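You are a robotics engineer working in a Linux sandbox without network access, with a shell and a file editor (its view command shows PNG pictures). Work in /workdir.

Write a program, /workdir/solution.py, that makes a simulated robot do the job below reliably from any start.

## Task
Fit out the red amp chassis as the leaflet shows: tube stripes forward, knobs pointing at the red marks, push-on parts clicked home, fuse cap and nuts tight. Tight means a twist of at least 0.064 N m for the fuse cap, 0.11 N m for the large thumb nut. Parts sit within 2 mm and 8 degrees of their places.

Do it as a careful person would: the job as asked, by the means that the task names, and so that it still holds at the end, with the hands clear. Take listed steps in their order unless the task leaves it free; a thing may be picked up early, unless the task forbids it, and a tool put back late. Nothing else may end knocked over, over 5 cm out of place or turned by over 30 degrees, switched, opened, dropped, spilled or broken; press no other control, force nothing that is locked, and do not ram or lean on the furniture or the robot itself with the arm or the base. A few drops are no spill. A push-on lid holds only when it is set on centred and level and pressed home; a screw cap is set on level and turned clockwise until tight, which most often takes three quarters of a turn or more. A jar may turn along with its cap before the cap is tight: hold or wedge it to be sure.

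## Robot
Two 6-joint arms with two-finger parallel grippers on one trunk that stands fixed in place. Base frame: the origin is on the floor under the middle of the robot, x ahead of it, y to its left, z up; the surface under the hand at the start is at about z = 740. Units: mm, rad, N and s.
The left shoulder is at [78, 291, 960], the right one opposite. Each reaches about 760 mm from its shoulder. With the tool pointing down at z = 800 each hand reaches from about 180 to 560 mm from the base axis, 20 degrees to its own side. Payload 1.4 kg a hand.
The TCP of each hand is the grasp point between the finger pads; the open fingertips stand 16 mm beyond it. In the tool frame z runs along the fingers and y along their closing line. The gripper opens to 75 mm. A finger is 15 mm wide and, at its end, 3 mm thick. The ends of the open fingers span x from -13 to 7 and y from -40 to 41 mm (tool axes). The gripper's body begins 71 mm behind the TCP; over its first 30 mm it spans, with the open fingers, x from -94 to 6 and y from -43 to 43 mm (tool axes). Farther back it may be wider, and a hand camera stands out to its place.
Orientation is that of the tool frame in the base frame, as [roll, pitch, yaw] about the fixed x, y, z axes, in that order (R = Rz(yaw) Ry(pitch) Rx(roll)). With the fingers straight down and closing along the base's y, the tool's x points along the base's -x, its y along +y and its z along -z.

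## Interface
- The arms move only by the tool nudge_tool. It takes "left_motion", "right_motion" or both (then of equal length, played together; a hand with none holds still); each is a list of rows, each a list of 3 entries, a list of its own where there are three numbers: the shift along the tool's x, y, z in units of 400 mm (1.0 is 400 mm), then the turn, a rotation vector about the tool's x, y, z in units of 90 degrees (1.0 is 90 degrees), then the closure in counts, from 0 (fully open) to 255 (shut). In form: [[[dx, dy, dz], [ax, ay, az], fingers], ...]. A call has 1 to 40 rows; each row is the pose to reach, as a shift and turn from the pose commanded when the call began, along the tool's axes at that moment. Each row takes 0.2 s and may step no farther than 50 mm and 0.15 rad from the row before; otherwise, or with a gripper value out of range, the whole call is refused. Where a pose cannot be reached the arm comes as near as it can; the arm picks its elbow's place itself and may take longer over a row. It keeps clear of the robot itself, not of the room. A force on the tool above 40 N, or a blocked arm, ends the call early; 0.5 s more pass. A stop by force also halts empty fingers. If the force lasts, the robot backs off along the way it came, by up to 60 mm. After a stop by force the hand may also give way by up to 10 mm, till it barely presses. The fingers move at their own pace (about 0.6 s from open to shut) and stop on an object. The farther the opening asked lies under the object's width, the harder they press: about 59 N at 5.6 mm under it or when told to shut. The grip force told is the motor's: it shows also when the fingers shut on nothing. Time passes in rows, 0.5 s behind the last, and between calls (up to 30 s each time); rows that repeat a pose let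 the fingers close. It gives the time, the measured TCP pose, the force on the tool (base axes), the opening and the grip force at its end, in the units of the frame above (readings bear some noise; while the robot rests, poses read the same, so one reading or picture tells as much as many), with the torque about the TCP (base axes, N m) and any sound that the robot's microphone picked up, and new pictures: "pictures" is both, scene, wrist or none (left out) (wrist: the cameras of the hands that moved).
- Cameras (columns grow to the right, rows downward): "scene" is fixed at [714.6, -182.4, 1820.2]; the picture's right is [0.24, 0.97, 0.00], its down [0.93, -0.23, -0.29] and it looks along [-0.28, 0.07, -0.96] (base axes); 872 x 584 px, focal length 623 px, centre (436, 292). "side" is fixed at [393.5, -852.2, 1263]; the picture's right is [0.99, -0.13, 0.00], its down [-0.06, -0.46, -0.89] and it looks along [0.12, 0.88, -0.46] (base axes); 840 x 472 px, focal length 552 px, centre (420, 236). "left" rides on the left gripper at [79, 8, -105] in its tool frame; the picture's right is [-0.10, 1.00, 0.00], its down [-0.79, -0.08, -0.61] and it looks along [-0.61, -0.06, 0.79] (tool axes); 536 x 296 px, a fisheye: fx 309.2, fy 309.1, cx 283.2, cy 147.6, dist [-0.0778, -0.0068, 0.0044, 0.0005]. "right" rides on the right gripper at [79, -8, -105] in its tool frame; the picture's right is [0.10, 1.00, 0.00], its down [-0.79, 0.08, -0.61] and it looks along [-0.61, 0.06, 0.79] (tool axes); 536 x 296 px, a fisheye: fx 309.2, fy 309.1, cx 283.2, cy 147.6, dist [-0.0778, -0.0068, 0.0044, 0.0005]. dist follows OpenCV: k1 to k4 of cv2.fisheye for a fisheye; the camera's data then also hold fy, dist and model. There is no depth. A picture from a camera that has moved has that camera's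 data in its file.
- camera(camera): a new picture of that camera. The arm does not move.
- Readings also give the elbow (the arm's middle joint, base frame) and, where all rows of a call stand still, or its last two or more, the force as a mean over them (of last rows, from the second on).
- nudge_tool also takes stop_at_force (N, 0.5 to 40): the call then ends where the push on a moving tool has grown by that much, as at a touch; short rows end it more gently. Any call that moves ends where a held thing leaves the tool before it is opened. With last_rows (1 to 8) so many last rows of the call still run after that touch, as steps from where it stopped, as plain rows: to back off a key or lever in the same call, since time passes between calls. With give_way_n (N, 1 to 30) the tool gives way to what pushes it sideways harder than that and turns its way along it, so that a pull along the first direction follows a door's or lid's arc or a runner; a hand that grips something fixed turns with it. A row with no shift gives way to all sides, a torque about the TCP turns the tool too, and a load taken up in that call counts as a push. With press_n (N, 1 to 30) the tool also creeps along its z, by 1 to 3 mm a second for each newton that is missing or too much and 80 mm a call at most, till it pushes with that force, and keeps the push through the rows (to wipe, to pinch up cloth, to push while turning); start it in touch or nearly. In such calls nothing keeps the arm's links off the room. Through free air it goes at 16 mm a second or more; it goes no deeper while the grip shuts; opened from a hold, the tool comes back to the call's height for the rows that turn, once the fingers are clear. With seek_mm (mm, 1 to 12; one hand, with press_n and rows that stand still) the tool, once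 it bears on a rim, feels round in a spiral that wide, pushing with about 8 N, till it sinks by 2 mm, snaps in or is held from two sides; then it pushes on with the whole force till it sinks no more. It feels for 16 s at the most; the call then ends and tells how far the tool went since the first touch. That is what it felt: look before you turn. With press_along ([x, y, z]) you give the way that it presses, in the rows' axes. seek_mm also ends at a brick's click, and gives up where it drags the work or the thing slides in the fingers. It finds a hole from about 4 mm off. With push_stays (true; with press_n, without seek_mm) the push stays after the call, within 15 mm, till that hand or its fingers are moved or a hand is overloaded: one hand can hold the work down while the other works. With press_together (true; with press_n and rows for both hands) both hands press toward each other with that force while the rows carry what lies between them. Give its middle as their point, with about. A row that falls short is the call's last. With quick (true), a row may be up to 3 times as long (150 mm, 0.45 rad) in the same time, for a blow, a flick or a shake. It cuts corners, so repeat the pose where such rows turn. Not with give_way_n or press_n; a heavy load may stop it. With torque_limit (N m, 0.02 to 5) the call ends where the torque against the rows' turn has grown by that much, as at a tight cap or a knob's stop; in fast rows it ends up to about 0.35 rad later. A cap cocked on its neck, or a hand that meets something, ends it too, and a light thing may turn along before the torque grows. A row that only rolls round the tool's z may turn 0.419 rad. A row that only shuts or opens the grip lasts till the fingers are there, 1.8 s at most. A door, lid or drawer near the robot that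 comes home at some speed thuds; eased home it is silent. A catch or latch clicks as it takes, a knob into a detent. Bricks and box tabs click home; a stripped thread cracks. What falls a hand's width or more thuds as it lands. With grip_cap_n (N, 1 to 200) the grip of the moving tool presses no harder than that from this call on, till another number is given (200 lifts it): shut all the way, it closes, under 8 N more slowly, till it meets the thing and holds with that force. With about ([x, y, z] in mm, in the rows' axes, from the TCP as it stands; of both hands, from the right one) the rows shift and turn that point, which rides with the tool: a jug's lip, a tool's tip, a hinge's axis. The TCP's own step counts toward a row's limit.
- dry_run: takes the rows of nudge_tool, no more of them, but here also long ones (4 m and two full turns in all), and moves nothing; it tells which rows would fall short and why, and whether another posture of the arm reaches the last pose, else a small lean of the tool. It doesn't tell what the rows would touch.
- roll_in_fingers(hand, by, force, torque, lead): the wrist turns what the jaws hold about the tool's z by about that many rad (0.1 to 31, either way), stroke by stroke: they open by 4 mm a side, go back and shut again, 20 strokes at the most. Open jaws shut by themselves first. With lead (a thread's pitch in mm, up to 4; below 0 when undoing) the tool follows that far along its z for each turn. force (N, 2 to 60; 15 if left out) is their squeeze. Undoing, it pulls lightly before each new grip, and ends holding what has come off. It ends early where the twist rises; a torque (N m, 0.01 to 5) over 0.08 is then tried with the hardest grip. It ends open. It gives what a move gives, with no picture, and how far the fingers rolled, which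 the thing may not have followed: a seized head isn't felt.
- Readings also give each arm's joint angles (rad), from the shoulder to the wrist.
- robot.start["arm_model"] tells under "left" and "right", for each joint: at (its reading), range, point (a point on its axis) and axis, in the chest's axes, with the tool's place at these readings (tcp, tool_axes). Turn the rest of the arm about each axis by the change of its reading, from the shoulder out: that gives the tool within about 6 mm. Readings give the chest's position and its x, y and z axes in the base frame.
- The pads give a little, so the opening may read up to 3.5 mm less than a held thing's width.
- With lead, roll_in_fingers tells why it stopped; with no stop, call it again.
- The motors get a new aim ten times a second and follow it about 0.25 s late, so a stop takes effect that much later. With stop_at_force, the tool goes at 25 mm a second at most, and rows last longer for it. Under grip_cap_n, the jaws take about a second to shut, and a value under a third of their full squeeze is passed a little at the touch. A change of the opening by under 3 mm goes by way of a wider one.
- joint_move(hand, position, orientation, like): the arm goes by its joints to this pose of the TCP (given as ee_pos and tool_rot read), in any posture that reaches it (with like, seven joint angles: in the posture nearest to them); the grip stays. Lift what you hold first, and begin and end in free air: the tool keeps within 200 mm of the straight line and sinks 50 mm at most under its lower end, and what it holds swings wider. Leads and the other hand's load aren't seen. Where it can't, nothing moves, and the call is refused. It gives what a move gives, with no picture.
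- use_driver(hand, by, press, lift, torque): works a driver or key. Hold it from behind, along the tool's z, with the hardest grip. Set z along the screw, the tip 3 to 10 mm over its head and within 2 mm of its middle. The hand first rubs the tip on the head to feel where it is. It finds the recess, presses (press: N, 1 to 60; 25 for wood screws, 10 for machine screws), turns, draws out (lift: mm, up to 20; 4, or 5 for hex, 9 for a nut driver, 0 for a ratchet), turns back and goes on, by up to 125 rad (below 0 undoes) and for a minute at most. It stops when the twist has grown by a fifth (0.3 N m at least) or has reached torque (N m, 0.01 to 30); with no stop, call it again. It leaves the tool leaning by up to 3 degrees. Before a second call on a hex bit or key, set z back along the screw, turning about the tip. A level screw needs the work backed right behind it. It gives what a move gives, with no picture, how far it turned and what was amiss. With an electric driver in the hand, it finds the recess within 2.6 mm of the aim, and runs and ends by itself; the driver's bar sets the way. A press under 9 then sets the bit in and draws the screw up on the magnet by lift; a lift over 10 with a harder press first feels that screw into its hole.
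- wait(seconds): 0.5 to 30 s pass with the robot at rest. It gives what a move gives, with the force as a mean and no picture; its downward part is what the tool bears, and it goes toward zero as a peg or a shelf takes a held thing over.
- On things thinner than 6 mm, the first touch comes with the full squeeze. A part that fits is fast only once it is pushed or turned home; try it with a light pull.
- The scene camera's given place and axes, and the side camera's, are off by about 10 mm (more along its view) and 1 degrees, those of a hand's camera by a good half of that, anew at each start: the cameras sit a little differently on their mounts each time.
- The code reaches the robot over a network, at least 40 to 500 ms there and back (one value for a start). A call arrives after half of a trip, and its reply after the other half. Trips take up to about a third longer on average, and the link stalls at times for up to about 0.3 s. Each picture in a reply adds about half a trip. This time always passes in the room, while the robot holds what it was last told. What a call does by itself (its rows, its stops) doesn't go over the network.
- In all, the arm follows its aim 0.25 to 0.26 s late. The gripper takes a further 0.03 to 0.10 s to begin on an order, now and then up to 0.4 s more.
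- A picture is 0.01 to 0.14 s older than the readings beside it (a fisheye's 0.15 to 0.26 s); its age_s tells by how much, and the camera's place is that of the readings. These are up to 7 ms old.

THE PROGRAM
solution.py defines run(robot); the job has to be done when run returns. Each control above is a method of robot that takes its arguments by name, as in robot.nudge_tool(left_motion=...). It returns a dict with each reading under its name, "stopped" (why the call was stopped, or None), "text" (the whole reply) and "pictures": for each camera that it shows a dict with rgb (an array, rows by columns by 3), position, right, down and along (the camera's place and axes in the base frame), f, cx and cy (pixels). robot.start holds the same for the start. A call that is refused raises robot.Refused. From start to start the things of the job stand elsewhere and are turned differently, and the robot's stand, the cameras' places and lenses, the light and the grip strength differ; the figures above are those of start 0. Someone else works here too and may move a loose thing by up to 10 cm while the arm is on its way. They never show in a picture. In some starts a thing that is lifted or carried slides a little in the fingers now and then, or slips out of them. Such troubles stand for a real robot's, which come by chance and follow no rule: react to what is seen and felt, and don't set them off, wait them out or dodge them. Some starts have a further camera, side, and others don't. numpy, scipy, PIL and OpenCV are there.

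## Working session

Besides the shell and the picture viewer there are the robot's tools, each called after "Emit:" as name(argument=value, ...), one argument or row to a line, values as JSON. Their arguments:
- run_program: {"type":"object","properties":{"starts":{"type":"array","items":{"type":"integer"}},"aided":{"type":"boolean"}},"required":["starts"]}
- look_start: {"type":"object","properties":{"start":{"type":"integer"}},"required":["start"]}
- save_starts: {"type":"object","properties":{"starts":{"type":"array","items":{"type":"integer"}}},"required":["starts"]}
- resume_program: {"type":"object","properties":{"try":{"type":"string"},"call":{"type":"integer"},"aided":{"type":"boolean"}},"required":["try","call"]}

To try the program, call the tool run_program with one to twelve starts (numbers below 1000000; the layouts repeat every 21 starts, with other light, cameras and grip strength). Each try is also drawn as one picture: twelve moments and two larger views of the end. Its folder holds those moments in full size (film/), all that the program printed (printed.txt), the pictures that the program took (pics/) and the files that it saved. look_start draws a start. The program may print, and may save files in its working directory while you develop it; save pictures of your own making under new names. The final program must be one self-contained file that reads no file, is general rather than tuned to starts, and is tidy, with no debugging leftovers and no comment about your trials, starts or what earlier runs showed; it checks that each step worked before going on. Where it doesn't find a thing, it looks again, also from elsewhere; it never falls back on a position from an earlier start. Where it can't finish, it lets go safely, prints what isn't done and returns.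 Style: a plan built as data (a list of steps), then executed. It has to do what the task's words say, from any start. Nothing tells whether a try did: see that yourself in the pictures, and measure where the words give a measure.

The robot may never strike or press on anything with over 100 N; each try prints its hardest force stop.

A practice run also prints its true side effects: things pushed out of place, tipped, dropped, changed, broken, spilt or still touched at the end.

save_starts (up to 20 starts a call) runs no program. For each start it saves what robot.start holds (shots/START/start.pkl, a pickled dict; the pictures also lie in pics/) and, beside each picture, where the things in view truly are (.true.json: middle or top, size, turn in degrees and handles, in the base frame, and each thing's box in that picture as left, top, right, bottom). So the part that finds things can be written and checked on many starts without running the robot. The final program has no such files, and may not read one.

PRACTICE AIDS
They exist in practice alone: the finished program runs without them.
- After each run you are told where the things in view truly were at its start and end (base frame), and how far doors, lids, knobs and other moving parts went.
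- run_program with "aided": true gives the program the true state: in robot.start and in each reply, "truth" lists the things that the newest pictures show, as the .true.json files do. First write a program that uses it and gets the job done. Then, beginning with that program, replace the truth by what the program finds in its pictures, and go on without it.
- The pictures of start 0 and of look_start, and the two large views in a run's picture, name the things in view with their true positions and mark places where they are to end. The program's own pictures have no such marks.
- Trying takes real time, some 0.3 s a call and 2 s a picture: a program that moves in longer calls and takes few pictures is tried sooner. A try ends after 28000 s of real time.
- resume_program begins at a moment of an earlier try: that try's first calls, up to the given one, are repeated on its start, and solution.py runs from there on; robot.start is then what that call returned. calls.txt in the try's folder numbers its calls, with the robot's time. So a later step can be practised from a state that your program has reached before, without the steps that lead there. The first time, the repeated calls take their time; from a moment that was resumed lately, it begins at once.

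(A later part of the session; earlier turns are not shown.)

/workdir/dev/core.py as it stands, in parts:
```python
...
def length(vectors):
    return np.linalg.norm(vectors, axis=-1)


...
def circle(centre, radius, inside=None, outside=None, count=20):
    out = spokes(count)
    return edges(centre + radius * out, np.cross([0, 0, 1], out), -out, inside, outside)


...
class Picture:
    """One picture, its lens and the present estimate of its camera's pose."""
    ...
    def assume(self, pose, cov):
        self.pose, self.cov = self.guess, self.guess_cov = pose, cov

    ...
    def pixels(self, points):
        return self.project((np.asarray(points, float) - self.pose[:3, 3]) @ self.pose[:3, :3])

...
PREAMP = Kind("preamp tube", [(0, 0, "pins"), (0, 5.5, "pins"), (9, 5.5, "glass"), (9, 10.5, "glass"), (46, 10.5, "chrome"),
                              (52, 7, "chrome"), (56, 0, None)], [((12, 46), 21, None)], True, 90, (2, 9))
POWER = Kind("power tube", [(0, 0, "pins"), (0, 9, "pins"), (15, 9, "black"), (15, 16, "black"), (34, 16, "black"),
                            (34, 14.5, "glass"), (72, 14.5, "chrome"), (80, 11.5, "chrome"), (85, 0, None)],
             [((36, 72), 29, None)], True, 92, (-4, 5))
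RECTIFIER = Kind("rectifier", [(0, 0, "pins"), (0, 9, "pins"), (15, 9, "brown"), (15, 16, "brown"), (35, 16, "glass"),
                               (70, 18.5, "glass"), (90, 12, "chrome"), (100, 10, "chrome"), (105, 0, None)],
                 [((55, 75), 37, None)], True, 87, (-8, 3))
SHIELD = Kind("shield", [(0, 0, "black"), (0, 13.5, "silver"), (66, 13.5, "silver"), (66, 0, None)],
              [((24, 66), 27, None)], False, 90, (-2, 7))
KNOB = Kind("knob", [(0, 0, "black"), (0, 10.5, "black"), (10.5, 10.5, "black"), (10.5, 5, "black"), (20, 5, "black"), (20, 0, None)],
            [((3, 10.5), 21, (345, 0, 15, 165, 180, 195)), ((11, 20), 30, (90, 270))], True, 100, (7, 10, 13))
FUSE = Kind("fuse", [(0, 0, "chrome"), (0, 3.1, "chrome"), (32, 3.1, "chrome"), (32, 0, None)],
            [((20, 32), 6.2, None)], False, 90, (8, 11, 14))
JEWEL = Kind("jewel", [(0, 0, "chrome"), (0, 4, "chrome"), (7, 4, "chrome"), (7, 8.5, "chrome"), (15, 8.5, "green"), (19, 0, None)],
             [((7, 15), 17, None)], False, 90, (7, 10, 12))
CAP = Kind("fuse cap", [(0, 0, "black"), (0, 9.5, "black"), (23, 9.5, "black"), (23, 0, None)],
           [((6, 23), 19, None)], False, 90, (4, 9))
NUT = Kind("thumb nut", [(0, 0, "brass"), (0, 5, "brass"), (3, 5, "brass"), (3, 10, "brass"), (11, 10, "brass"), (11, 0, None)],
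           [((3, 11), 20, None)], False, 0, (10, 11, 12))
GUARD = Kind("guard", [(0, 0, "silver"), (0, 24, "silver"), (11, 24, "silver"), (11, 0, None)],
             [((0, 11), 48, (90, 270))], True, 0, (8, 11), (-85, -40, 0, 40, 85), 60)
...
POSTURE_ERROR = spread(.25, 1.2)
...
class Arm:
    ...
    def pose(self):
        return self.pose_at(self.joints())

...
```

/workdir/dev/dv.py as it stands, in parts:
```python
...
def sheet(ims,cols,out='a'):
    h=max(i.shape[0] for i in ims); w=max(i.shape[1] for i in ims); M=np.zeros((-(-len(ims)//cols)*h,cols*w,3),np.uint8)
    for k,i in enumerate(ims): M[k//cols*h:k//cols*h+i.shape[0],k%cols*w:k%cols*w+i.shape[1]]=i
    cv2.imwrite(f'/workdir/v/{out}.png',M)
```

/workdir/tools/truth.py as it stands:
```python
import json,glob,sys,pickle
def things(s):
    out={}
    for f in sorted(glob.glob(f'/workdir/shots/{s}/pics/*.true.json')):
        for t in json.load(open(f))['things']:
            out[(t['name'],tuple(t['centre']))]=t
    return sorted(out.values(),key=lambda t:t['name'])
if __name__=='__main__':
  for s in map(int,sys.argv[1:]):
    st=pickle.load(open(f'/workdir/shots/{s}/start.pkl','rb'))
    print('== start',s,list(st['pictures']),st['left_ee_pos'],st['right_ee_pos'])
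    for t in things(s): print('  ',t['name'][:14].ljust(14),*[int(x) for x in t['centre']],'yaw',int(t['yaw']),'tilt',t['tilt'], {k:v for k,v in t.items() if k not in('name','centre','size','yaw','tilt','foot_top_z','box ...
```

Emit:
run_program(
  starts=[48,69,90,111,132,174,30,213,241,265,280,298],
  aided=true,
)

```text
start 48: the program ran to its end; ended at 174 s after 100 calls; force stops 0; side effects: none; picture: runs/010_start48/film.png
truly, at the start (base frame, mm): amp chassis middle [460.0, -55.0, 841.0], turned -90.0 degrees; ceramic fuse middle [435.0, -290.0, 765.0], turned -90.0 degrees; tube guard middle [293.0, -55.0, 766.0], turned -90.0 degrees; small preamp tube middle [485.0, 218.0, 777.0], turned 10.0 degrees; tube shield middle [540.0, 213.0, 782.0], turned -27.0 degrees; small preamp tube middle [485.0, 347.0, 768.0], turned 113.0 degrees; tube shield middle [431.0, 349.0, 773.0], turned 16.0 degrees; black power tube middle [544.0, -282.0, 792.0], turned -25.0 degrees; black power tube middle [562.0, -338.0, 792.0], turned -6.0 degrees; brown rectifier tube middle [415.0, -404.0, 767.0], turned -102.0 degrees; pointer knob middle [350.0, 168.0, 759.0], turned -111.0 degrees; pointer knob middle [295.0, 208.0, 759.0], turned 154.0 degrees; pointer knob middle [317.0, 350.0, 750.0], turned 31.0 degrees; green pilot jewel middle [287.0, -350.0, 758.0], turned -54.0 degrees; fuse cap middle [391.0, -263.0, 760.0], turned -117.0 degrees; large thumb nut middle [265.0, -244.0, 754.0], turned 37.0 degrees
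truly, at the end (base frame, mm): amp chassis middle [460.0, -55.0, 841.0], turned -90.0 degrees; ceramic fuse middle [392.0, -190.0, 821.0], turned -51.0 degrees; tube guard middle [293.0, -55.0, 766.0], turned -90.0 degrees; small preamp tube middle [485.0, 218.0, 777.0], turned 10.0 degrees; tube shield middle [540.0, 213.0, 782.0], turned -27.0 degrees; small preamp tube middle [485.0, 347.0, 768.0], turned 113.0 degrees; tube shield middle [431.0, 349.0, 773.0], turned 16.0 degrees; black power tube middle [544.0, -282.0, 792.0], turned -25.0 degrees; black power tube middle [562.0, -338.0, 792.0], turned -6.0 degrees; brown rectifier tube middle [415.0, -404.0, 767.0], turned -102.0 degrees; pointer knob middle [350.0, 168.0, 759.0], turned -111.0 degrees; pointer knob middle [295.0, 208.0, 759.0], turned 154.0 degrees; pointer knob middle [317.0, 350.0, 750.0], turned 31.0 degrees; green pilot jewel middle [287.0, -350.0, 758.0], turned -54.0 degrees; fuse cap middle [392.0, -190.0, 832.0], turned -158.0 degrees; large thumb nut middle [265.0, -244.0, 754.0], turned 37.0 degrees
plan 3.1 True
picked fuse pitch0 o 5.1 f 54.6 off [-0.3 -0.1 -0.2]
  7 released fit155 est  true (array([ -68., -135.,  805.]), 45, 0)
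plan 1.8 True
picked fuse cap pitch0 o 18.0 f 44.3 off [ 0.6 -0.1  0.2]
on z823.9 true (836.0, -153, 0) lag0.2 T0.00 f44
span 0 0
 g10 z823.9 true (836.0, -153, 0) lag0.0 T0.02 f14
 g10 z823.8 true (836.0, -153, 1) lag0.2 T0.02 f13
 g10 z823.6 true (836.0, -153, 1) lag0.1 T-0.03 f14
 g10 z822.9 true (835.0, -153, 1) lag0.3 T0.03 f13
 g10 z820.1 true (832.0, -153, 0) lag0.1 T-0.02 f13
 g10 z819.8 true (832.0, -154, 0) lag0.2 T0.02 f13
 g10 z819.6 true (832.0, -154, 0) lag0.2 T0.03 f14
 g10 z819.5 true (832.0, -155, 0) lag0.2 T0.00 f13
 g10 z819.5 true (832.0, -155, 0) lag0.2 T0.00 f13
 g15 z819.7 true (832.0, -155, 0) lag0.4 T0.04 f13
 g20 z819.3 true (832.0, -156, 0) lag0.0 T0.03 f21
 g30 z819.4 true (832.0, -156, 0) lag0.3 T0.01 f27
 g45 z819.9 true (832.0, -157, 0) lag0.3 T0.07 f45
 g60 z819.6 true (832.0, -158, 0) lag0.3 T0.04 f45
  25 released fit83 est  true (array([ -68. , -135. ,  820.5]), -68, 0)

start 69: the program ran to its end; ended at 190 s after 68 calls; force stops 0; side effects: none; picture: runs/010_start69/film.png
truly, at the start (base frame, mm): amp chassis middle [460.0, -55.0, 841.0], turned -90.0 degrees; ceramic fuse middle [435.0, -290.0, 765.0], turned -90.0 degrees; tube guard middle [293.0, -55.0, 766.0], turned -90.0 degrees; small preamp tube middle [485.0, 218.0, 777.0], turned 10.0 degrees; tube shield middle [540.0, 213.0, 782.0], turned -27.0 degrees; small preamp tube middle [485.0, 347.0, 768.0], turned 113.0 degrees; tube shield middle [431.0, 349.0, 773.0], turned 16.0 degrees; black power tube middle [544.0, -282.0, 792.0], turned -25.0 degrees; black power tube middle [562.0, -338.0, 792.0], turned -6.0 degrees; brown rectifier tube middle [415.0, -404.0, 767.0], turned -102.0 degrees; pointer knob middle [350.0, 168.0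, 759.0], turned -111.0 degrees; pointer knob middle [295.0, 208.0, 759.0], turned 154.0 degrees; pointer knob middle [317.0, 350.0, 750.0], turned 31.0 degrees; green pilot jewel middle [287.0, -350.0, 758.0], turned -54.0 degrees; fuse cap middle [391.0, -263.0, 760.0], turned -117.0 degrees; large thumb nut middle [265.0, -244.0, 754.0], turned 37.0 degrees
truly, at the end (base frame, mm): amp chassis middle [460.0, -55.0, 841.0], turned -90.0 degrees; ceramic fuse middle [392.0, -190.0, 821.0], turned -51.0 degrees; tube guard middle [293.0, -55.0, 766.0], turned -90.0 degrees; small preamp tube middle [485.0, 218.0, 777.0], turned 10.0 degrees; tube shield middle [540.0, 213.0, 782.0], turned -27.0 degrees; small preamp tube middle [485.0, 347.0, 768.0], turned 113.0 degrees; tube shield middle [431.0, 349.0, 773.0], turned 16.0 degrees; black power tube middle [544.0, -282.0, 792.0], turned -25.0 degrees; black power tube middle [562.0, -338.0, 792.0], turned -6.0 degrees; brown rectifier tube middle [415.0, -404.0, 767.0], turned -102.0 degrees; pointer knob middle [350.0, 168.0, 759.0], turned -111.0 degrees; pointer knob middle [295.0, 208.0, 759.0], turned 154.0 degrees; pointer knob middle [317.0, 350.0, 750.0], turned 31.0 degrees; green pilot jewel middle [287.0, -350.0, 758.0], turned -54.0 degrees; fuse cap middle [392.0, -190.0, 832.0], turned -48.0 degrees; large thumb nut middle [265.0, -244.0, 754.0], turned 37.0 degrees
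plan 3.1 True
picked fuse pitch0 o 5.0 f 56.1 off [ 0.5 -0.2 -0.1]
  7 released fit162 est  true (array([ -68., -135.,  805.]), 45, 0)
plan 1.8 True
picked fuse cap pitch0 o 17.8 f 43.1 off [0.1 0.2 0.5]
on z823.0 true (834.0, 45, 1) lag-0.1 T0.00 f40
span -59 14
 pre z820.3 true (832.0, 26, 0) lag0.3 T0.06 f41
['head pan, tilt: [-0.129, 0.986]', 'stopped: the force on the tool changed by as much as was asked; the commanded pose is now the measured one', 'fingers rolled: 1.082', 'strokes: 2']
 roll 0.075 z851.4 true (832.0, -48, 0) lag-98.7 T-0.02 f0
['head pan, tilt: [-0.129, 0.986]', 'fingers rolled: 0.0', 'strokes: 0', 'stopped: the jaws are shut, and hold nothing']
 roll 0.075 z850.2 true (832.0, -48, 0) lag-98.9 T0.00 f0
['head pan, tilt: [-0.129, 0.986]', 'fingers rolled: 0.0', 'strokes: 0', 'stopped: the jaws are shut, and hold nothing']
 roll 0.1 z850.3 true (832.0, -48, 0) lag-98.9 T-0.01 f0
['head pan, tilt: [-0.129, 0.986]', 'fingers rolled: 0.0', 'strokes: 0', 'stopped: the jaws are shut, and hold nothing']
 roll 0.15 z850.3 true (832.0, -48, 0) lag-98.9 T0.00 f0
['head pan, tilt: [-0.129, 0.986]', 'fingers rolled: 0.0', 'strokes: 0', 'stopped: the jaws are shut, and hold nothing']
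 roll 0.3 z850.4 true (832.0, -48, 0) lag-98.9 T-0.05 f0
  17 released fit355 est  true (array([ -68. , -135. ,  820.5]), 42, 0)

start 90: the program ran to its end; ended at 395 s after 156 calls; force stops 0; side effects: none; picture: runs/010_start90/film.png
truly, at the start (base frame, mm): amp chassis middle [460.0, -55.0, 841.0], turned -90.0 degrees; ceramic fuse middle [435.0, -290.0, 765.0], turned -90.0 degrees; tube guard middle [293.0, -55.0, 766.0], turned -90.0 degrees; small preamp tube middle [485.0, 218.0, 777.0], turned 10.0 degrees; tube shield middle [540.0, 213.0, 782.0], turned -27.0 degrees; small preamp tube middle [485.0, 347.0, 768.0], turned 113.0 degrees; tube shield middle [431.0, 349.0, 773.0], turned 16.0 degrees; black power tube middle [544.0, -282.0, 792.0], turned -25.0 degrees; black power tube middle [562.0, -338.0, 792.0], turned -6.0 degrees; brown rectifier tube middle [415.0, -404.0, 767.0], turned -102.0 degrees; pointer knob middle [350.0, 168.0, 759.0], turned -111.0 degrees; pointer knob middle [295.0, 208.0, 759.0], turned 154.0 degrees; pointer knob middle [317.0, 350.0, 750.0], turned 31.0 degrees; green pilot jewel middle [287.0, -350.0, 758.0], turned -54.0 degrees; fuse cap middle [391.0, -263.0, 760.0], turned -117.0 degrees; large thumb nut middle [265.0, -244.0, 754.0], turned 37.0 degrees
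truly, at the end (base frame, mm): amp chassis middle [460.0, -55.0, 841.0], turned -90.0 degrees; ceramic fuse middle [435.0, -290.0, 765.0], turned -90.0 degrees; tube guard middle [450.0, -105.0, 920.0], turned -90.0 degrees; small preamp tube middle [485.0, 218.0, 777.0], turned 10.0 degrees; tube shield middle [540.0, 213.0, 782.0], turned -27.0 degrees; small preamp tube middle [485.0, 347.0, 768.0], turned 113.0 degrees; tube shield middle [431.0, 349.0, 773.0], turned 16.0 degrees; black power tube middle [544.0, -282.0, 792.0], turned -25.0 degrees; black power tube middle [562.0, -338.0, 792.0], turned -6.0 degrees; brown rectifier tube middle [415.0, -404.0, 767.0], turned -102.0 degrees; pointer knob middle [350.0, 168.0, 759.0], turned -111.0 degrees; pointer knob middle [295.0, 208.0, 759.0], turned 154.0 degrees; pointer knob middle [317.0, 350.0, 750.0], turned 31.0 degrees; green pilot jewel middle [287.0, -350.0, 758.0], turned -54.0 degrees; fuse cap middle [391.0, -263.0, 760.0], turned -117.0 degrees; large thumb nut middle [450.0, -207.0, 932.0], turned -110.0 degrees
plan 0.3 True
picked guard pitch10 o 47.3 f 56.0 off [ 0.3  0.  -0. ]
  7 released fit77 est  true (array([-10. , -51. , 914.5]), 0, 0)
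plan 2.6 True
picked thumb nut pitch0 o 18.9 f 40.7 off [ 0.6 -0.3 -0.7]
on z929.2 true (936.0, 29, 0) lag0.3 T0.04 f42
span -180 0
 g10 z928.7 true (936.0, -89, 0) lag0.6 T0.05 f13
 g10 z929.1 true (936.0, 158, 0) lag0.6 T0.04 f11
 g10 z928.9 true (935.0, 38, 0) lag0.4 T0.07 f12
 g10 z927.5 true (935.0, -66, 0) lag0.8 T0.07 f10
 g10 z925.8 true (935.0, 173, 0) lag0.7 T0.08 f11
 g10 z924.4 true (935.0, 69, 0) lag0.7 T0.06 f10
 g10 z924.7 true (934.0, -51, 0) lag0.8 T0.09 f12
 g10 z924.6 true (934.0, -156, 0) lag0.7 T0.09 f7
 g10 z924.7 true (934.0, 84, 0) lag0.8 T0.05 f11
 g10 z924.3 true (934.0, -21, 0) lag0.7 T0.05 f7
 g10 z924.7 true (933.0, -141, 0) lag0.7 T0.04 f14
 g10 z924.8 true (933.0, 114, 0) lag0.5 T0.06 f10
 g15 z924.5 true (933.0, -6, 0) lag0.5 T0.06 f15
 g20 z925.7 true (933.0, -112, 0) lag0.9 T0.05 f16
 g30 z926.0 true (932.0, 128, 0) lag0.6 T0.05 f27
 g45 z926.3 true (932.0, 11, 0) lag0.6 T0.09 f45
 g60 z926.1 true (932.0, -110, 0) lag0.6 T0.03 f56
  28 released fit314 est  true (array([ -10. , -152. ,  926.5]), -20, 0)

start 111: the program ran to its end; ended at 84 s after 35 calls; force stops 0; side effects: none; picture: runs/010_start111/film.png
truly, at the start (base frame, mm): amp chassis middle [460.0, -55.0, 841.0], turned -90.0 degrees; ceramic fuse middle [435.0, -290.0, 765.0], turned -90.0 degrees; tube guard middle [293.0, -55.0, 766.0], turned -90.0 degrees; small preamp tube middle [485.0, 218.0, 777.0], turned 10.0 degrees; tube shield middle [540.0, 213.0, 782.0], turned -27.0 degrees; small preamp tube middle [485.0, 347.0, 768.0], turned 113.0 degrees; tube shield middle [431.0, 349.0, 773.0], turned 16.0 degrees; black power tube middle [544.0, -282.0, 792.0], turned -25.0 degrees; black power tube middle [562.0, -338.0, 792.0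], turned -6.0 degrees; brown rectifier tube middle [415.0, -404.0, 767.0], turned -102.0 degrees; pointer knob middle [350.0, 168.0, 759.0], turned -111.0 degrees; pointer knob middle [295.0, 208.0, 759.0], turned 154.0 degrees; pointer knob middle [317.0, 350.0, 750.0], turned 31.0 degrees; green pilot jewel middle [287.0, -350.0, 758.0], turned -54.0 degrees; fuse cap middle [391.0, -263.0, 760.0], turned -117.0 degrees; large thumb nut middle [265.0, -244.0, 754.0], turned 37.0 degrees
truly, at the end (base frame, mm): amp chassis middle [460.0, -55.0, 841.0], turned -90.0 degrees; ceramic fuse middle [435.0, -290.0, 765.0], turned -90.0 degrees; tube guard middle [449.0, -109.0, 930.0], turned -90.0 degrees; small preamp tube middle [485.0, 218.0, 777.0], turned 10.0 degrees; tube shield middle [540.0, 213.0, 782.0], turned -27.0 degrees; small preamp tube middle [485.0, 347.0, 768.0], turned 113.0 degrees; tube shield middle [431.0, 349.0, 773.0], turned 16.0 degrees; black power tube middle [544.0, -282.0, 792.0], turned -25.0 degrees; black power tube middle [562.0, -338.0, 792.0], turned -6.0 degrees; brown rectifier tube middle [415.0, -404.0, 767.0], turned -102.0 degrees; pointer knob middle [350.0, 168.0, 759.0], turned -112.0 degrees; pointer knob middle [295.0, 208.0, 759.0], turned 153.0 degrees; pointer knob middle [317.0, 350.0, 750.0], turned 31.0 degrees; green pilot jewel middle [287.0, -350.0, 758.0], turned -54.0 degrees; fuse cap middle [391.0, -263.0, 760.0], turned -117.0 degrees; large thumb nut middle [265.0, -244.0, 754.0], turned 37.0 degrees
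plan 0.3 True
picked guard pitch10 o 47.6 f 55.6 off [ 0.  -0.2  0.3]
  7 released fit60 est  true (array([-11. , -54. , 924.5]), 0, 0)
plan 1001.5 True
TROUBLE no plan

start 132: the program ran to its end; ended at 95 s after 50 calls; force stops 0; side effects: none; picture: runs/010_start132/film.png
truly, at the start (base frame, mm): amp chassis middle [460.0, -55.0, 841.0], turned -90.0 degrees; ceramic fuse middle [435.0, -290.0, 765.0], turned -90.0 degrees; tube guard middle [293.0, -55.0, 766.0], turned -90.0 degrees; small preamp tube middle [485.0, 218.0, 777.0], turned 10.0 degrees; tube shield middle [540.0, 213.0, 782.0], turned -27.0 degrees; small preamp tube middle [485.0, 347.0, 768.0], turned 113.0 degrees; tube shield middle [431.0, 349.0, 773.0], turned 16.0 degrees; black power tube middle [544.0, -282.0, 792.0], turned -25.0 degrees; black power tube middle [562.0, -338.0, 792.0], turned -6.0 degrees; brown rectifier tube middle [415.0, -404.0, 767.0], turned -102.0 degrees; pointer knob middle [350.0, 168.0, 759.0], turned -111.0 degrees; pointer knob middle [295.0, 208.0, 759.0], turned 154.0 degrees; pointer knob middle [317.0, 350.0, 750.0], turned 31.0 degrees; green pilot jewel middle [287.0, -350.0, 758.0], turned -54.0 degrees; fuse cap middle [391.0, -263.0, 760.0], turned -117.0 degrees; large thumb nut middle [265.0, -244.0, 754.0], turned 37.0 degrees
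truly, at the end (base frame, mm): amp chassis middle [460.0, -55.0, 841.0], turned -90.0 degrees; ceramic fuse middle [435.0, -290.0, 765.0], turned -90.0 degrees; tube guard middle [293.0, -55.0, 766.0], turned -90.0 degrees; small preamp tube middle [485.0, 218.0, 777.0], turned 10.0 degrees; tube shield middle [540.0, 213.0, 782.0], turned -27.0 degrees; small preamp tube middle [485.0, 347.0, 768.0], turned 113.0 degrees; tube shield middle [431.0, 349.0, 773.0], turned 16.0 degrees; black power tube middle [544.0, -282.0, 792.0], turned -25.0 degrees; black power tube middle [562.0, -338.0, 792.0], turned -6.0 degrees; brown rectifier tube middle [415.0, -404.0, 767.0], turned -102.0 degrees; pointer knob middle [350.0, 168.0, 759.0], turned -112.0 degrees; pointer knob middle [295.0, 208.0, 759.0], turned 153.0 degrees; pointer knob middle [317.0, 350.0, 750.0], turned 31.0 degrees; green pilot jewel middle [392.0, -130.0, 817.0], turned -90.0 degrees; fuse cap middle [391.0, -263.0, 760.0], turned -117.0 degrees; large thumb nut middle [265.0, -244.0, 754.0], turned 37.0 degrees
plan 1.9 True
picked jewel pitch0 o 15.5 f 42.4 off [-0.  -0.1  0.4]
on z812.0 true (823.0, -90, 0) lag0.2 T-0.03 f42
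  8 released fit215 est  true (array([-68. , -75. , 808.5]), 0, 0)
 F2 t87 [-68.  -76.4 844.4] F [-1.5 -0.9  2. ] o 0.0 snap
 F4 t88 [-67.8 -76.3 844.2] F [0.4 0.3 4.3] o 0.0
 F8 t89 [-67.9 -76.4 843.6] F [0.9 0.9 8.4] o 0.0
 F12 t90 [-67.9 -76.4 843.2] F [ 2.   0.7 12. ] o 0.0
 F16 t91 [-68.2 -76.  842.5] F [ 0.7  0.1 16.3] o 0.0
 F22 t92 [-68.3 -75.8 841.7] F [ 0.2  0.2 20.6] o 0.0
  9 after fit235 est  true (array([-68. , -75. , 807.5]), 0, 0)

start 174: the program ran to its end; ended at 129 s after 67 calls; force stops 0; side effects: none; picture: runs/010_start174/film.png
truly, at the start (base frame, mm): amp chassis middle [460.0, -55.0, 841.0], turned -90.0 degrees; ceramic fuse middle [435.0, -290.0, 765.0], turned -90.0 degrees; tube guard middle [293.0, -55.0, 766.0], turned -90.0 degrees; small preamp tube middle [485.0, 218.0, 777.0], turned 10.0 degrees; tube shield middle [540.0, 213.0, 782.0], turned -27.0 degrees; small preamp tube middle [485.0, 347.0, 768.0], turned 113.0 degrees; tube shield middle [431.0, 349.0, 773.0], turned 16.0 degrees; black power tube middle [544.0, -282.0, 792.0], turned -25.0 degrees; black power tube middle [562.0, -338.0, 792.0], turned -6.0 degrees; brown rectifier tube middle [415.0, -404.0, 767.0], turned -102.0 degrees; pointer knob middle [350.0, 168.0, 759.0], turned -111.0 degrees; pointer knob middle [295.0, 208.0, 759.0], turned 154.0 degrees; pointer knob middle [317.0, 350.0, 750.0], turned 31.0 degrees; green pilot jewel middle [287.0, -350.0, 758.0], turned -54.0 degrees; fuse cap middle [391.0, -263.0, 760.0], turned -117.0 degrees; large thumb nut middle [265.0, -244.0, 754.0], turned 37.0 degrees
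truly, at the end (base frame, mm): amp chassis middle [460.0, -55.0, 841.0], turned -90.0 degrees; ceramic fuse middle [435.0, -290.0, 765.0], turned -90.0 degrees; tube guard middle [293.0, -55.0, 766.0], turned -90.0 degrees; small preamp tube middle [485.0, 218.0, 777.0], turned 10.0 degrees; tube shield middle [540.0, 213.0, 782.0], turned -27.0 degrees; small preamp tube middle [450.0, 83.0, 839.0], turned -82.0 degrees; tube shield middle [431.0, 349.0, 773.0], turned 16.0 degrees; black power tube middle [544.0, -282.0, 792.0], turned -25.0 degrees; black power tube middle [562.0, -338.0, 792.0], turned -6.0 degrees; brown rectifier tube middle [415.0, -404.0, 767.0], turned -102.0 degrees; pointer knob middle [350.0, 168.0, 759.0], turned -111.0 degrees; pointer knob middle [295.0, 208.0, 759.0], turned 154.0 degrees; pointer knob middle [317.0, 350.0, 750.0], turned 31.0 degrees; green pilot jewel middle [287.0, -350.0, 758.0], turned -54.0 degrees; fuse cap middle [391.0, -263.0, 760.0], turned -117.0 degrees; large thumb nut middle [265.0, -244.0, 754.0], turned 37.0 degrees
plan 0.3 True
picked preamp tube pitch19 o 19.5 f 42.7 off [ 0.1 -0.7 -0.5]
on z814.0 true (844.0, -55, 0) lag-0.2 T-0.01 f42
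 a0 z812.1 true (843.0, -55, 0) lag-0.3 T0.00 f42
 a-8 z808.4 true (839.0, -64, 1) lag-0.2 T0.03 f42
 a-14 z807.7 true (838.0, -69, 1) lag0.0 T0.03 f42
 a-18 z807.7 true (838.0, -70, 0) lag2.0 T0.42 f42 snap
 a-22 z807.6 true (838.0, -70, 0) lag3.3 T0.61 f42
 a-26 z807.6 true (838.0, -74, 0) lag0.7 T0.08 f43 pop
 a-30 z807.8 true (838.0, -74, 0) lag3.0 T0.61 f44
 a-35 z807.7 true (838.0, -74, 0) lag2.7 T0.58 f44
 a-45 z807.7 true (838.0, -74, 0) lag1.8 T0.41 f42
 a-55 z807.9 true (838.0, -74, 0) lag3.4 T0.62 f42
 F0 z808.8 true (838.0, -65, 1) lag-0.8 T-0.04 f42 pop
 F-3 z812.0 true (841.0, -65, 0) lag-0.5 T0.00 f42
 F-6 z828.2 true (858.0, -65, 3) lag-1.3 T-0.03 f42
 F-10 z837.1 true (867.0, -65, 4) lag-1.8 T0.00 f42
 again z809.2 true (839.0, -65, 0) lag-0.7 T-0.01 f42
  23 released fit134 est  true (array([-10., 138., 811.]), 8, 0)

start 30: the program ran to its end; ended at 214 s after 91 calls; force stops 0; side effects: none; picture: runs/010_start30/film.png
truly, at the start (base frame, mm): amp chassis middle [560.0, -5.0, 841.0], turned -90.0 degrees; ceramic fuse middle [535.0, -240.0, 765.0], turned -90.0 degrees; tube guard middle [393.0, -5.0, 766.0], turned -90.0 degrees; small preamp tube middle [588.0, 265.0, 777.0], turned -86.0 degrees; tube shield middle [736.0, 160.0, 773.0], turned -162.0 degrees; small preamp tube middle [570.0, 332.0, 777.0], turned 27.0 degrees; tube shield middle [484.0, 197.0, 782.0], turned 112.0 degrees; black power tube middle [693.0, -285.0, 783.0], turned -102.0 degrees; black power tube middle [709.0, -324.0, 756.0], turned -109.0 degrees; brown rectifier tube middle [511.0, -345.0, 767.0], turned 57.0 degrees; pointer knob middle [389.0, 194.0, 759.0], turned 84.0 degrees; pointer knob middle [364.0, 248.0, 759.0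], turned 13.0 degrees; pointer knob middle [394.0, 318.0, 759.0], turned 10.0 degrees; fuse cap middle [437.0, -291.0, 760.0], turned 49.0 degrees; large thumb nut middle [417.0, -217.0, 754.0], turned 142.0 degrees; large thumb nut middle [373.0, -245.0, 754.0], turned 117.0 degrees
truly, at the end (base frame, mm): amp chassis middle [560.0, -5.0, 841.0], turned -90.0 degrees; ceramic fuse middle [535.0, -240.0, 765.0], turned -90.0 degrees; tube guard middle [393.0, -5.0, 766.0], turned -90.0 degrees; small preamp tube middle [588.0, 265.0, 777.0], turned -86.0 degrees; tube shield middle [736.0, 160.0, 773.0], turned -162.0 degrees; small preamp tube middle [570.0, 332.0, 777.0], turned 27.0 degrees; tube shield middle [484.0, 197.0, 782.0], turned 112.0 degrees; black power tube middle [693.0, -285.0, 783.0], turned -102.0 degrees; black power tube middle [709.0, -324.0, 756.0], turned -109.0 degrees; brown rectifier tube middle [511.0, -345.0, 767.0], turned 57.0 degrees; pointer knob middle [389.0, 194.0, 759.0], turned 84.0 degrees; pointer knob middle [364.0, 248.0, 759.0], turned 13.0 degrees; pointer knob middle [394.0, 318.0, 759.0], turned 10.0 degrees; green pilot jewel middle [716.0, -298.0, 748.0], turned -25.0 degrees; fuse cap middle [437.0, -291.0, 760.0], turned 49.0 degrees; large thumb nut middle [417.0, -217.0, 754.0], turned 142.0 degrees

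start 213: the program ran to its end; ended at 255 s after 97 calls; force stops 0; side effects: none; picture: runs/010_start213/film.png
truly, at the start (base frame, mm): amp chassis middle [408.0, 27.0, 841.0], turned -91.0 degrees; ceramic fuse middle [385.0, -240.0, 765.0], turned -90.0 degrees; tube guard middle [243.0, -5.0, 766.0], turned -90.0 degrees; small preamp tube middle [435.0, 254.0, 766.0], turned -172.0 degrees; tube shield middle [518.0, 228.0, 782.0], turned -88.0 degrees; small preamp tube middle [421.0, 342.0, 777.0], turned 77.0 degrees; tube shield middle [338.0, 329.0, 782.0], turned -106.0 degrees; black power tube middle [535.0, -219.0, 783.0], turned 130.0 degrees; black power tube middle [446.0, -391.0, 759.0], turned -56.0 degrees; brown rectifier tube middle [411.0, -389.0, 761.0], turned 0.0 degrees; pointer knob middle [251.0, 171.0, 759.0], turned -89.0 degrees; pointer knob middle [314.0, 254.0, 759.0], turned -153.0 degrees; pointer knob middle [246.0, 290.0, 759.0], turned 108.0 degrees; green pilot jewel middle [570.0, -329.0, 748.0], turned 54.0 degrees; fuse cap middle [349.0, -204.0, 760.0], turned -106.0 degrees; large thumb nut middle [247.0, -150.0, 754.0], turned 128.0 degrees
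truly, at the end (base frame, mm): amp chassis middle [408.0, 27.0, 841.0], turned -91.0 degrees; ceramic fuse middle [385.0, -240.0, 765.0], turned -90.0 degrees; tube guard middle [243.0, -5.0, 766.0], turned -90.0 degrees; small preamp tube middle [435.0, 254.0, 766.0], turned -172.0 degrees; tube shield middle [518.0, 228.0, 782.0], turned -88.0 degrees; small preamp tube middle [421.0, 342.0, 777.0], turned 77.0 degrees; tube shield middle [338.0, 329.0, 782.0], turned -106.0 degrees; black power tube middle [535.0, -219.0, 783.0], turned 130.0 degrees; black power tube middle [446.0, -391.0, 759.0], turned -56.0 degrees; brown rectifier tube middle [411.0, -389.0, 761.0], turned 0.0 degrees; pointer knob middle [251.0, 171.0, 759.0], turned -89.0 degrees; pointer knob middle [314.0, 254.0, 759.0], turned -153.0 degrees; pointer knob middle [246.0, 290.0, 759.0], turned 108.0 degrees; green pilot jewel middle [570.0, -329.0, 748.0], turned 54.0 degrees; fuse cap middle [349.0, -204.0, 760.0], turned -106.0 degrees; large thumb nut middle [247.0, -150.0, 754.0], turned 128.0 degrees

start 241: the program ran to its end; ended at 221 s after 87 calls; force stops 0; side effects: none; picture: runs/010_start241/film.png
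truly, at the start (base frame, mm): amp chassis middle [510.0, -5.0, 841.0], turned -90.0 degrees; ceramic fuse middle [485.0, -240.0, 765.0], turned -90.0 degrees; tube guard middle [343.0, -5.0, 766.0], turned -90.0 degrees; small preamp tube middle [582.0, 195.0, 759.0], turned 47.0 degrees; tube shield middle [402.0, 314.0, 782.0], turned 126.0 degrees; small preamp tube middle [524.0, 260.0, 777.0], turned -19.0 degrees; tube shield middle [586.0, 329.0, 782.0], turned 165.0 degrees; black power tube middle [631.0, -276.0, 783.0], turned 171.0 degrees; black power tube middle [644.0, -337.0, 783.0], turned 3.0 degrees; brown rectifier tube middle [588.0, -438.0, 758.0], turned 121.0 degrees; pointer knob middle [354.0, 180.0, 759.0], turned 40.0 degrees; pointer knob middle [424.0, 207.0, 759.0], turned -134.0 degrees; pointer knob middle [351.0, 274.0, 759.0], turned 112.0 degrees; green pilot jewel middle [524.0, -377.0, 749.0], turned 88.0 degrees; fuse cap middle [428.0, -201.0, 760.0], turned 2.0 degrees; large thumb nut middle [388.0, -185.0, 754.0], turned 94.0 degrees
truly, at the end (base frame, mm): amp chassis middle [510.0, -5.0, 841.0], turned -90.0 degrees; ceramic fuse middle [485.0, -240.0, 765.0], turned -90.0 degrees; tube guard middle [343.0, -5.0, 766.0], turned -90.0 degrees; small preamp tube middle [582.0, 195.0, 759.0], turned 47.0 degrees; tube shield middle [402.0, 314.0, 782.0], turned 126.0 degrees; small preamp tube middle [524.0, 260.0, 777.0], turned -19.0 degrees; tube shield middle [586.0, 329.0, 782.0], turned 165.0 degrees; black power tube middle [631.0, -276.0, 783.0], turned 171.0 degrees; black power tube middle [644.0, -337.0, 783.0], turned 3.0 degrees; brown rectifier tube middle [588.0, -438.0, 758.0], turned 121.0 degrees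; pointer knob middle [354.0, 180.0, 759.0], turned 40.0 degrees; pointer knob middle [424.0, 207.0, 759.0], turned -134.0 degrees; pointer knob middle [351.0, 274.0, 759.0], turned 112.0 degrees; green pilot jewel middle [524.0, -377.0, 749.0], turned 88.0 degrees; fuse cap middle [428.0, -201.0, 760.0], turned 2.0 degrees; large thumb nut middle [388.0, -185.0, 754.0], turned 94.0 degrees

start 265: the program ran to its end; ended at 36 s after 14 calls; force stops 0; side effects: none; picture: runs/010_start265/film.png
truly, at the start (base frame, mm): amp chassis middle [460.0, 95.0, 841.0], turned -90.0 degrees; ceramic fuse middle [435.0, -140.0, 765.0], turned -90.0 degrees; tube guard middle [293.0, 95.0, 766.0], turned -90.0 degrees; small preamp tube middle [490.0, 330.0, 780.0], turned -90.0 degrees; tube shield middle [556.0, 363.0, 782.0], turned 24.0 degrees; small preamp tube middle [508.0, 415.0, 777.0], turned -150.0 degrees; tube shield middle [610.0, 178.0, 773.0], turned -161.0 degrees; black power tube middle [643.0, -162.0, 755.0], turned -167.0 degrees; black power tube middle [498.0, -292.0, 760.0], turned 174.0 degrees; brown rectifier tube middle [372.0, -366.0, 758.0], turned -130.0 degrees; pointer knob middle [217.0, 276.0, 749.0], turned 138.0 degrees; pointer knob middle [322.0, 332.0, 759.0], turned 161.0 degrees; pointer knob middle [273.0, 366.0, 759.0], turned -14.0 degrees; green pilot jewel middle [260.0, -189.0, 758.0], turned 101.0 degrees; fuse cap middle [342.0, -115.0, 760.0], turned -132.0 degrees; large thumb nut middle [294.0, -126.0, 754.0], turned 27.0 degrees
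truly, at the end (base frame, mm): amp chassis middle [460.0, 95.0, 841.0], turned -90.0 degrees; ceramic fuse middle [435.0, -140.0, 765.0], turned -90.0 degrees; tube guard middle [293.0, 95.0, 766.0], turned -90.0 degrees; small preamp tube middle [490.0, 330.0, 780.0], turned -90.0 degrees; tube shield middle [556.0, 363.0, 782.0], turned 24.0 degrees; small preamp tube middle [508.0, 415.0, 777.0], turned -150.0 degrees; tube shield middle [610.0, 178.0, 773.0], turned -161.0 degrees; black power tube middle [643.0, -162.0, 755.0], turned -167.0 degrees; black power tube middle [498.0, -292.0, 760.0], turned 174.0 degrees; brown rectifier tube middle [372.0, -366.0, 758.0], turned -130.0 degrees; pointer knob middle [217.0, 276.0, 749.0], turned 138.0 degrees; pointer knob middle [322.0, 332.0, 759.0], turned 161.0 degrees; pointer knob middle [273.0, 366.0, 759.0], turned -14.0 degrees; green pilot jewel middle [260.0, -189.0, 758.0], turned 101.0 degrees; fuse cap middle [342.0, -115.0, 760.0], turned -132.0 degrees; large thumb nut middle [294.0, -126.0, 754.0], turned 27.0 degrees

start 280: the program ran to its end; ended at 32 s after 14 calls; force stops 0; side effects: none; picture: runs/010_start280/film.png
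truly, at the start (base frame, mm): amp chassis middle [510.0, 95.0, 841.0], turned -90.0 degrees; ceramic fuse middle [485.0, -140.0, 765.0], turned -90.0 degrees; tube guard middle [343.0, 95.0, 766.0], turned -90.0 degrees; small preamp tube middle [516.0, 333.0, 777.0], turned 180.0 degrees; tube shield middle [654.0, 292.0, 754.0], turned -119.0 degrees; small preamp tube middle [536.0, 452.0, 777.0], turned 98.0 degrees; tube shield middle [433.0, 495.0, 773.0], turned -151.0 degrees; black power tube middle [597.0, -164.0, 792.0], turned 83.0 degrees; black power tube middle [642.0, -241.0, 783.0], turned -2.0 degrees; brown rectifier tube middle [456.0, -324.0, 758.0], turned 49.0 degrees; pointer knob middle [278.0, 300.0, 750.0], turned -175.0 degrees; pointer knob middle [362.0, 324.0, 759.0], turned -156.0 degrees; pointer knob middle [276.0, 369.0, 751.0], turned -100.0 degrees; green pilot jewel middle [411.0, -297.0, 749.0], turned 3.0 degrees; fuse cap middle [450.0, -129.0, 760.0], turned -109.0 degrees; large thumb nut middle [356.0, -88.0, 754.0], turned -61.0 degrees
truly, at the end (base frame, mm): amp chassis middle [510.0, 95.0, 841.0], turned -90.0 degrees; ceramic fuse middle [485.0, -140.0, 765.0], turned -90.0 degrees; tube guard middle [343.0, 95.0, 766.0], turned -90.0 degrees; small preamp tube middle [516.0, 333.0, 777.0], turned 180.0 degrees; tube shield middle [654.0, 292.0, 754.0], turned -119.0 degrees; small preamp tube middle [536.0, 452.0, 777.0], turned 98.0 degrees; tube shield middle [433.0, 495.0, 773.0], turned -151.0 degrees; black power tube middle [597.0, -164.0, 792.0], turned 83.0 degrees; black power tube middle [642.0, -241.0, 783.0], turned -2.0 degrees; brown rectifier tube middle [456.0, -324.0, 758.0], turned 49.0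 degrees; pointer knob middle [278.0, 300.0, 750.0], turned -175.0 degrees; pointer knob middle [362.0, 324.0, 759.0], turned -156.0 degrees; pointer knob middle [276.0, 369.0, 751.0], turned -100.0 degrees; green pilot jewel middle [411.0, -297.0, 749.0], turned 3.0 degrees; fuse cap middle [450.0, -129.0, 760.0], turned -109.0 degrees; large thumb nut middle [356.0, -88.0, 754.0], turned -61.0 degrees

start 298: the program ran to its end; ended at 34 s after 14 calls; force stops 0; side effects: none; picture: runs/010_start298/film.png
truly, at the start (base frame, mm): amp chassis middle [410.0, 45.0, 841.0], turned -90.0 degrees; ceramic fuse middle [385.0, -190.0, 765.0], turned -90.0 degrees; tube guard middle [243.0, 45.0, 766.0], turned -90.0 degrees; small preamp tube middle [446.0, 308.0, 777.0], turned -178.0 degrees; tube shield middle [447.0, 448.0, 773.0], turned 92.0 degrees; small preamp tube middle [456.0, 389.0, 777.0], turned -156.0 degrees; tube shield middle [317.0, 446.0, 773.0], turned -153.0 degrees; black power tube middle [460.0, -190.0, 794.0], turned -90.0 degrees; black power tube middle [460.0, -265.0, 794.0], turned -90.0 degrees; brown rectifier tube middle [396.0, -310.0, 766.0], turned 125.0 degrees; pointer knob middle [217.0, 275.0, 759.0], turned -125.0 degrees; pointer knob middle [320.0, 335.0, 759.0], turned -126.0 degrees; pointer knob middle [236.0, 352.0, 759.0], turned 127.0 degrees; green pilot jewel middle [548.0, -157.0, 749.0], turned -13.0 degrees; fuse cap middle [331.0, -246.0, 760.0], turned -84.0 degrees; large thumb nut middle [210.0, -101.0, 754.0], turned 149.0 degrees
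truly, at the end (base frame, mm): amp chassis middle [410.0, 45.0, 841.0], turned -90.0 degrees; ceramic fuse middle [385.0, -190.0, 765.0], turned -90.0 degrees; tube guard middle [243.0, 45.0, 766.0], turned -90.0 degrees; small preamp tube middle [446.0, 308.0, 777.0], turned -178.0 degrees; tube shield middle [447.0, 448.0, 773.0], turned 92.0 degrees; small preamp tube middle [456.0, 389.0, 777.0], turned -156.0 degrees; tube shield middle [317.0, 446.0, 773.0], turned -153.0 degrees; black power tube middle [460.0, -190.0, 794.0], turned -90.0 degrees; black power tube middle [460.0, -265.0, 794.0], turned -90.0 degrees; brown rectifier tube middle [396.0, -310.0, 766.0], turned 125.0 degrees; pointer knob middle [217.0, 275.0, 759.0], turned -125.0 degrees; pointer knob middle [320.0, 335.0, 759.0], turned -126.0 degrees; pointer knob middle [236.0, 352.0, 759.0], turned 127.0 degrees; green pilot jewel middle [548.0, -157.0, 749.0], turned -13.0 degrees; fuse cap middle [331.0, -246.0, 760.0], turned -84.0 degrees; large thumb nut middle [210.0, -101.0, 754.0], turned 149.0 degrees
```

```bash
cd /workdir
cat > dev/dd.py <<'E'
from dv import *
NAMES={'small pre':PREAMP,'black power':POWER,'brown rect':RECTIFIER,'tube shield':SHIELD,'pointer':KNOB,'ceramic':FUSE,'green pilot':JEWEL,'fuse cap':CAP,'large thumb':NUT,'tube guard':GUARD}
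def kind_of(name): return next((v for k,v in NAMES.items() if name.startswith(k)),None)
def load(run):
    L=pickle.load(open(f'/workdir/runs/{run}/log.pkl','rb')); out=[]
    for i,e in enumerate(L):
        p=Picture(e['pic']); p.e=e; p.i=i; p.tag=e['tag']
        if 'M' in e: p.assume(e['M'],POSTURE_ERROR)
        out.append(p)
    return out
def alltruth(pics):
    T={}
    for p in pics:
        for t in p.e['truth']:
            if kind_of(t['name']) and not any(n==t['name'] and length(np.subtract(c,t['centre']))<5 for n,c in T): T[t['name'],tuple(t['centre'])]=t
    return list(T.values())
def patch(p,point,mm=70,px=280,label='',gain=1.3,dots=None):
    u=p.pixels(point); k=px/(mm*p.focal/length(point-p.pose[:3,3])); f=-1 if p.fisheye is not None else 1
    A=np.array([[f*k,0,px/2-f*k*u[0]],[0,f*k,px/2-f*k*u[1]]])
    im=cv2.warpAffine(np.clip(p.rgb[:,:,::-1]*gain,0,255).astype(np.uint8),A,(px,px),flags=cv2.INTER_CUBIC)
    if dots is not None:
        for x in dots@A[:,:2].T+A[:,2]:
            if np.abs(x).max()<5000: cv2.circle(im,(int(x[0]*16),int(x[1]*16)),13,(0,255,0),-1,cv2.LINE_AA,4)
    cv2.putText(im,label,(2,11),0,.4,(0,255,255),1); return im
E
cat > dev/o4.py <<'E'
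from dd import *
ims=[]
for run in ('010_start30','010_start213','010_start241'):
    P=load(run); T=alltruth(P); c=P[0].e['c']
    for p in P:
        if p.tag.startswith('look') and any(a in p.tag for a in sys.argv[3:]):
            t=min((t for t in T if kind_of(t['name']).name==p.tag[5:]),key=lambda t:length(p.pixels(np.array(t['centre'])-c)-(283,195)))
            ims.append(patch(p,np.array(t['centre'])-c,float(sys.argv[1]),int(sys.argv[2]),f"{run[9:]}/{p.i} t{t['tilt']} y{t['yaw']:.0f}"))
sheet(ims,1680//int(sys.argv[2]))
E
cd dev; rm -f ../v/a.png; python3 o4.py 125 280 power rect
```

```text
(no output)
```

View /workdir/v/a.png

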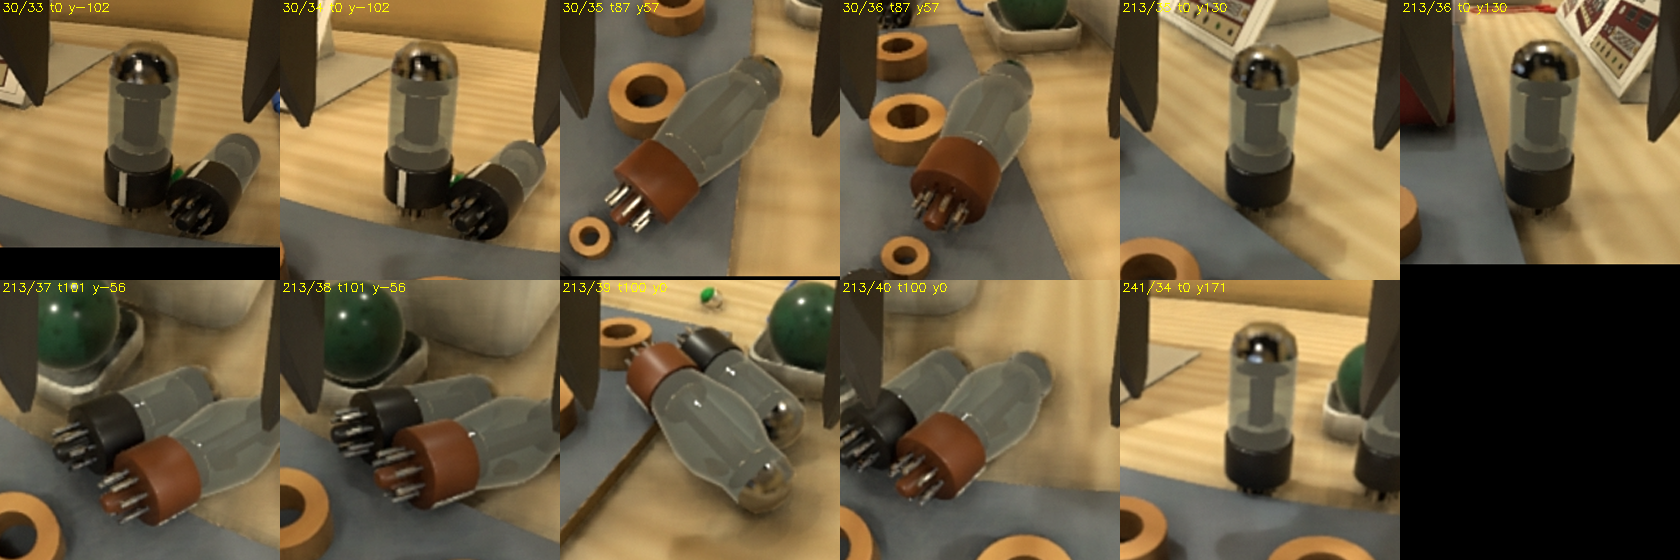

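```bash
cd /workdir/dev; rm -f ../v/a.png ../v/b.png; python3 o4.py 85 210 preamp shield; mv ../v/a.png ../v/b.png; python3 o4.py 42 168 knob jewel cap nut fuse
```

```text
(no output)
```

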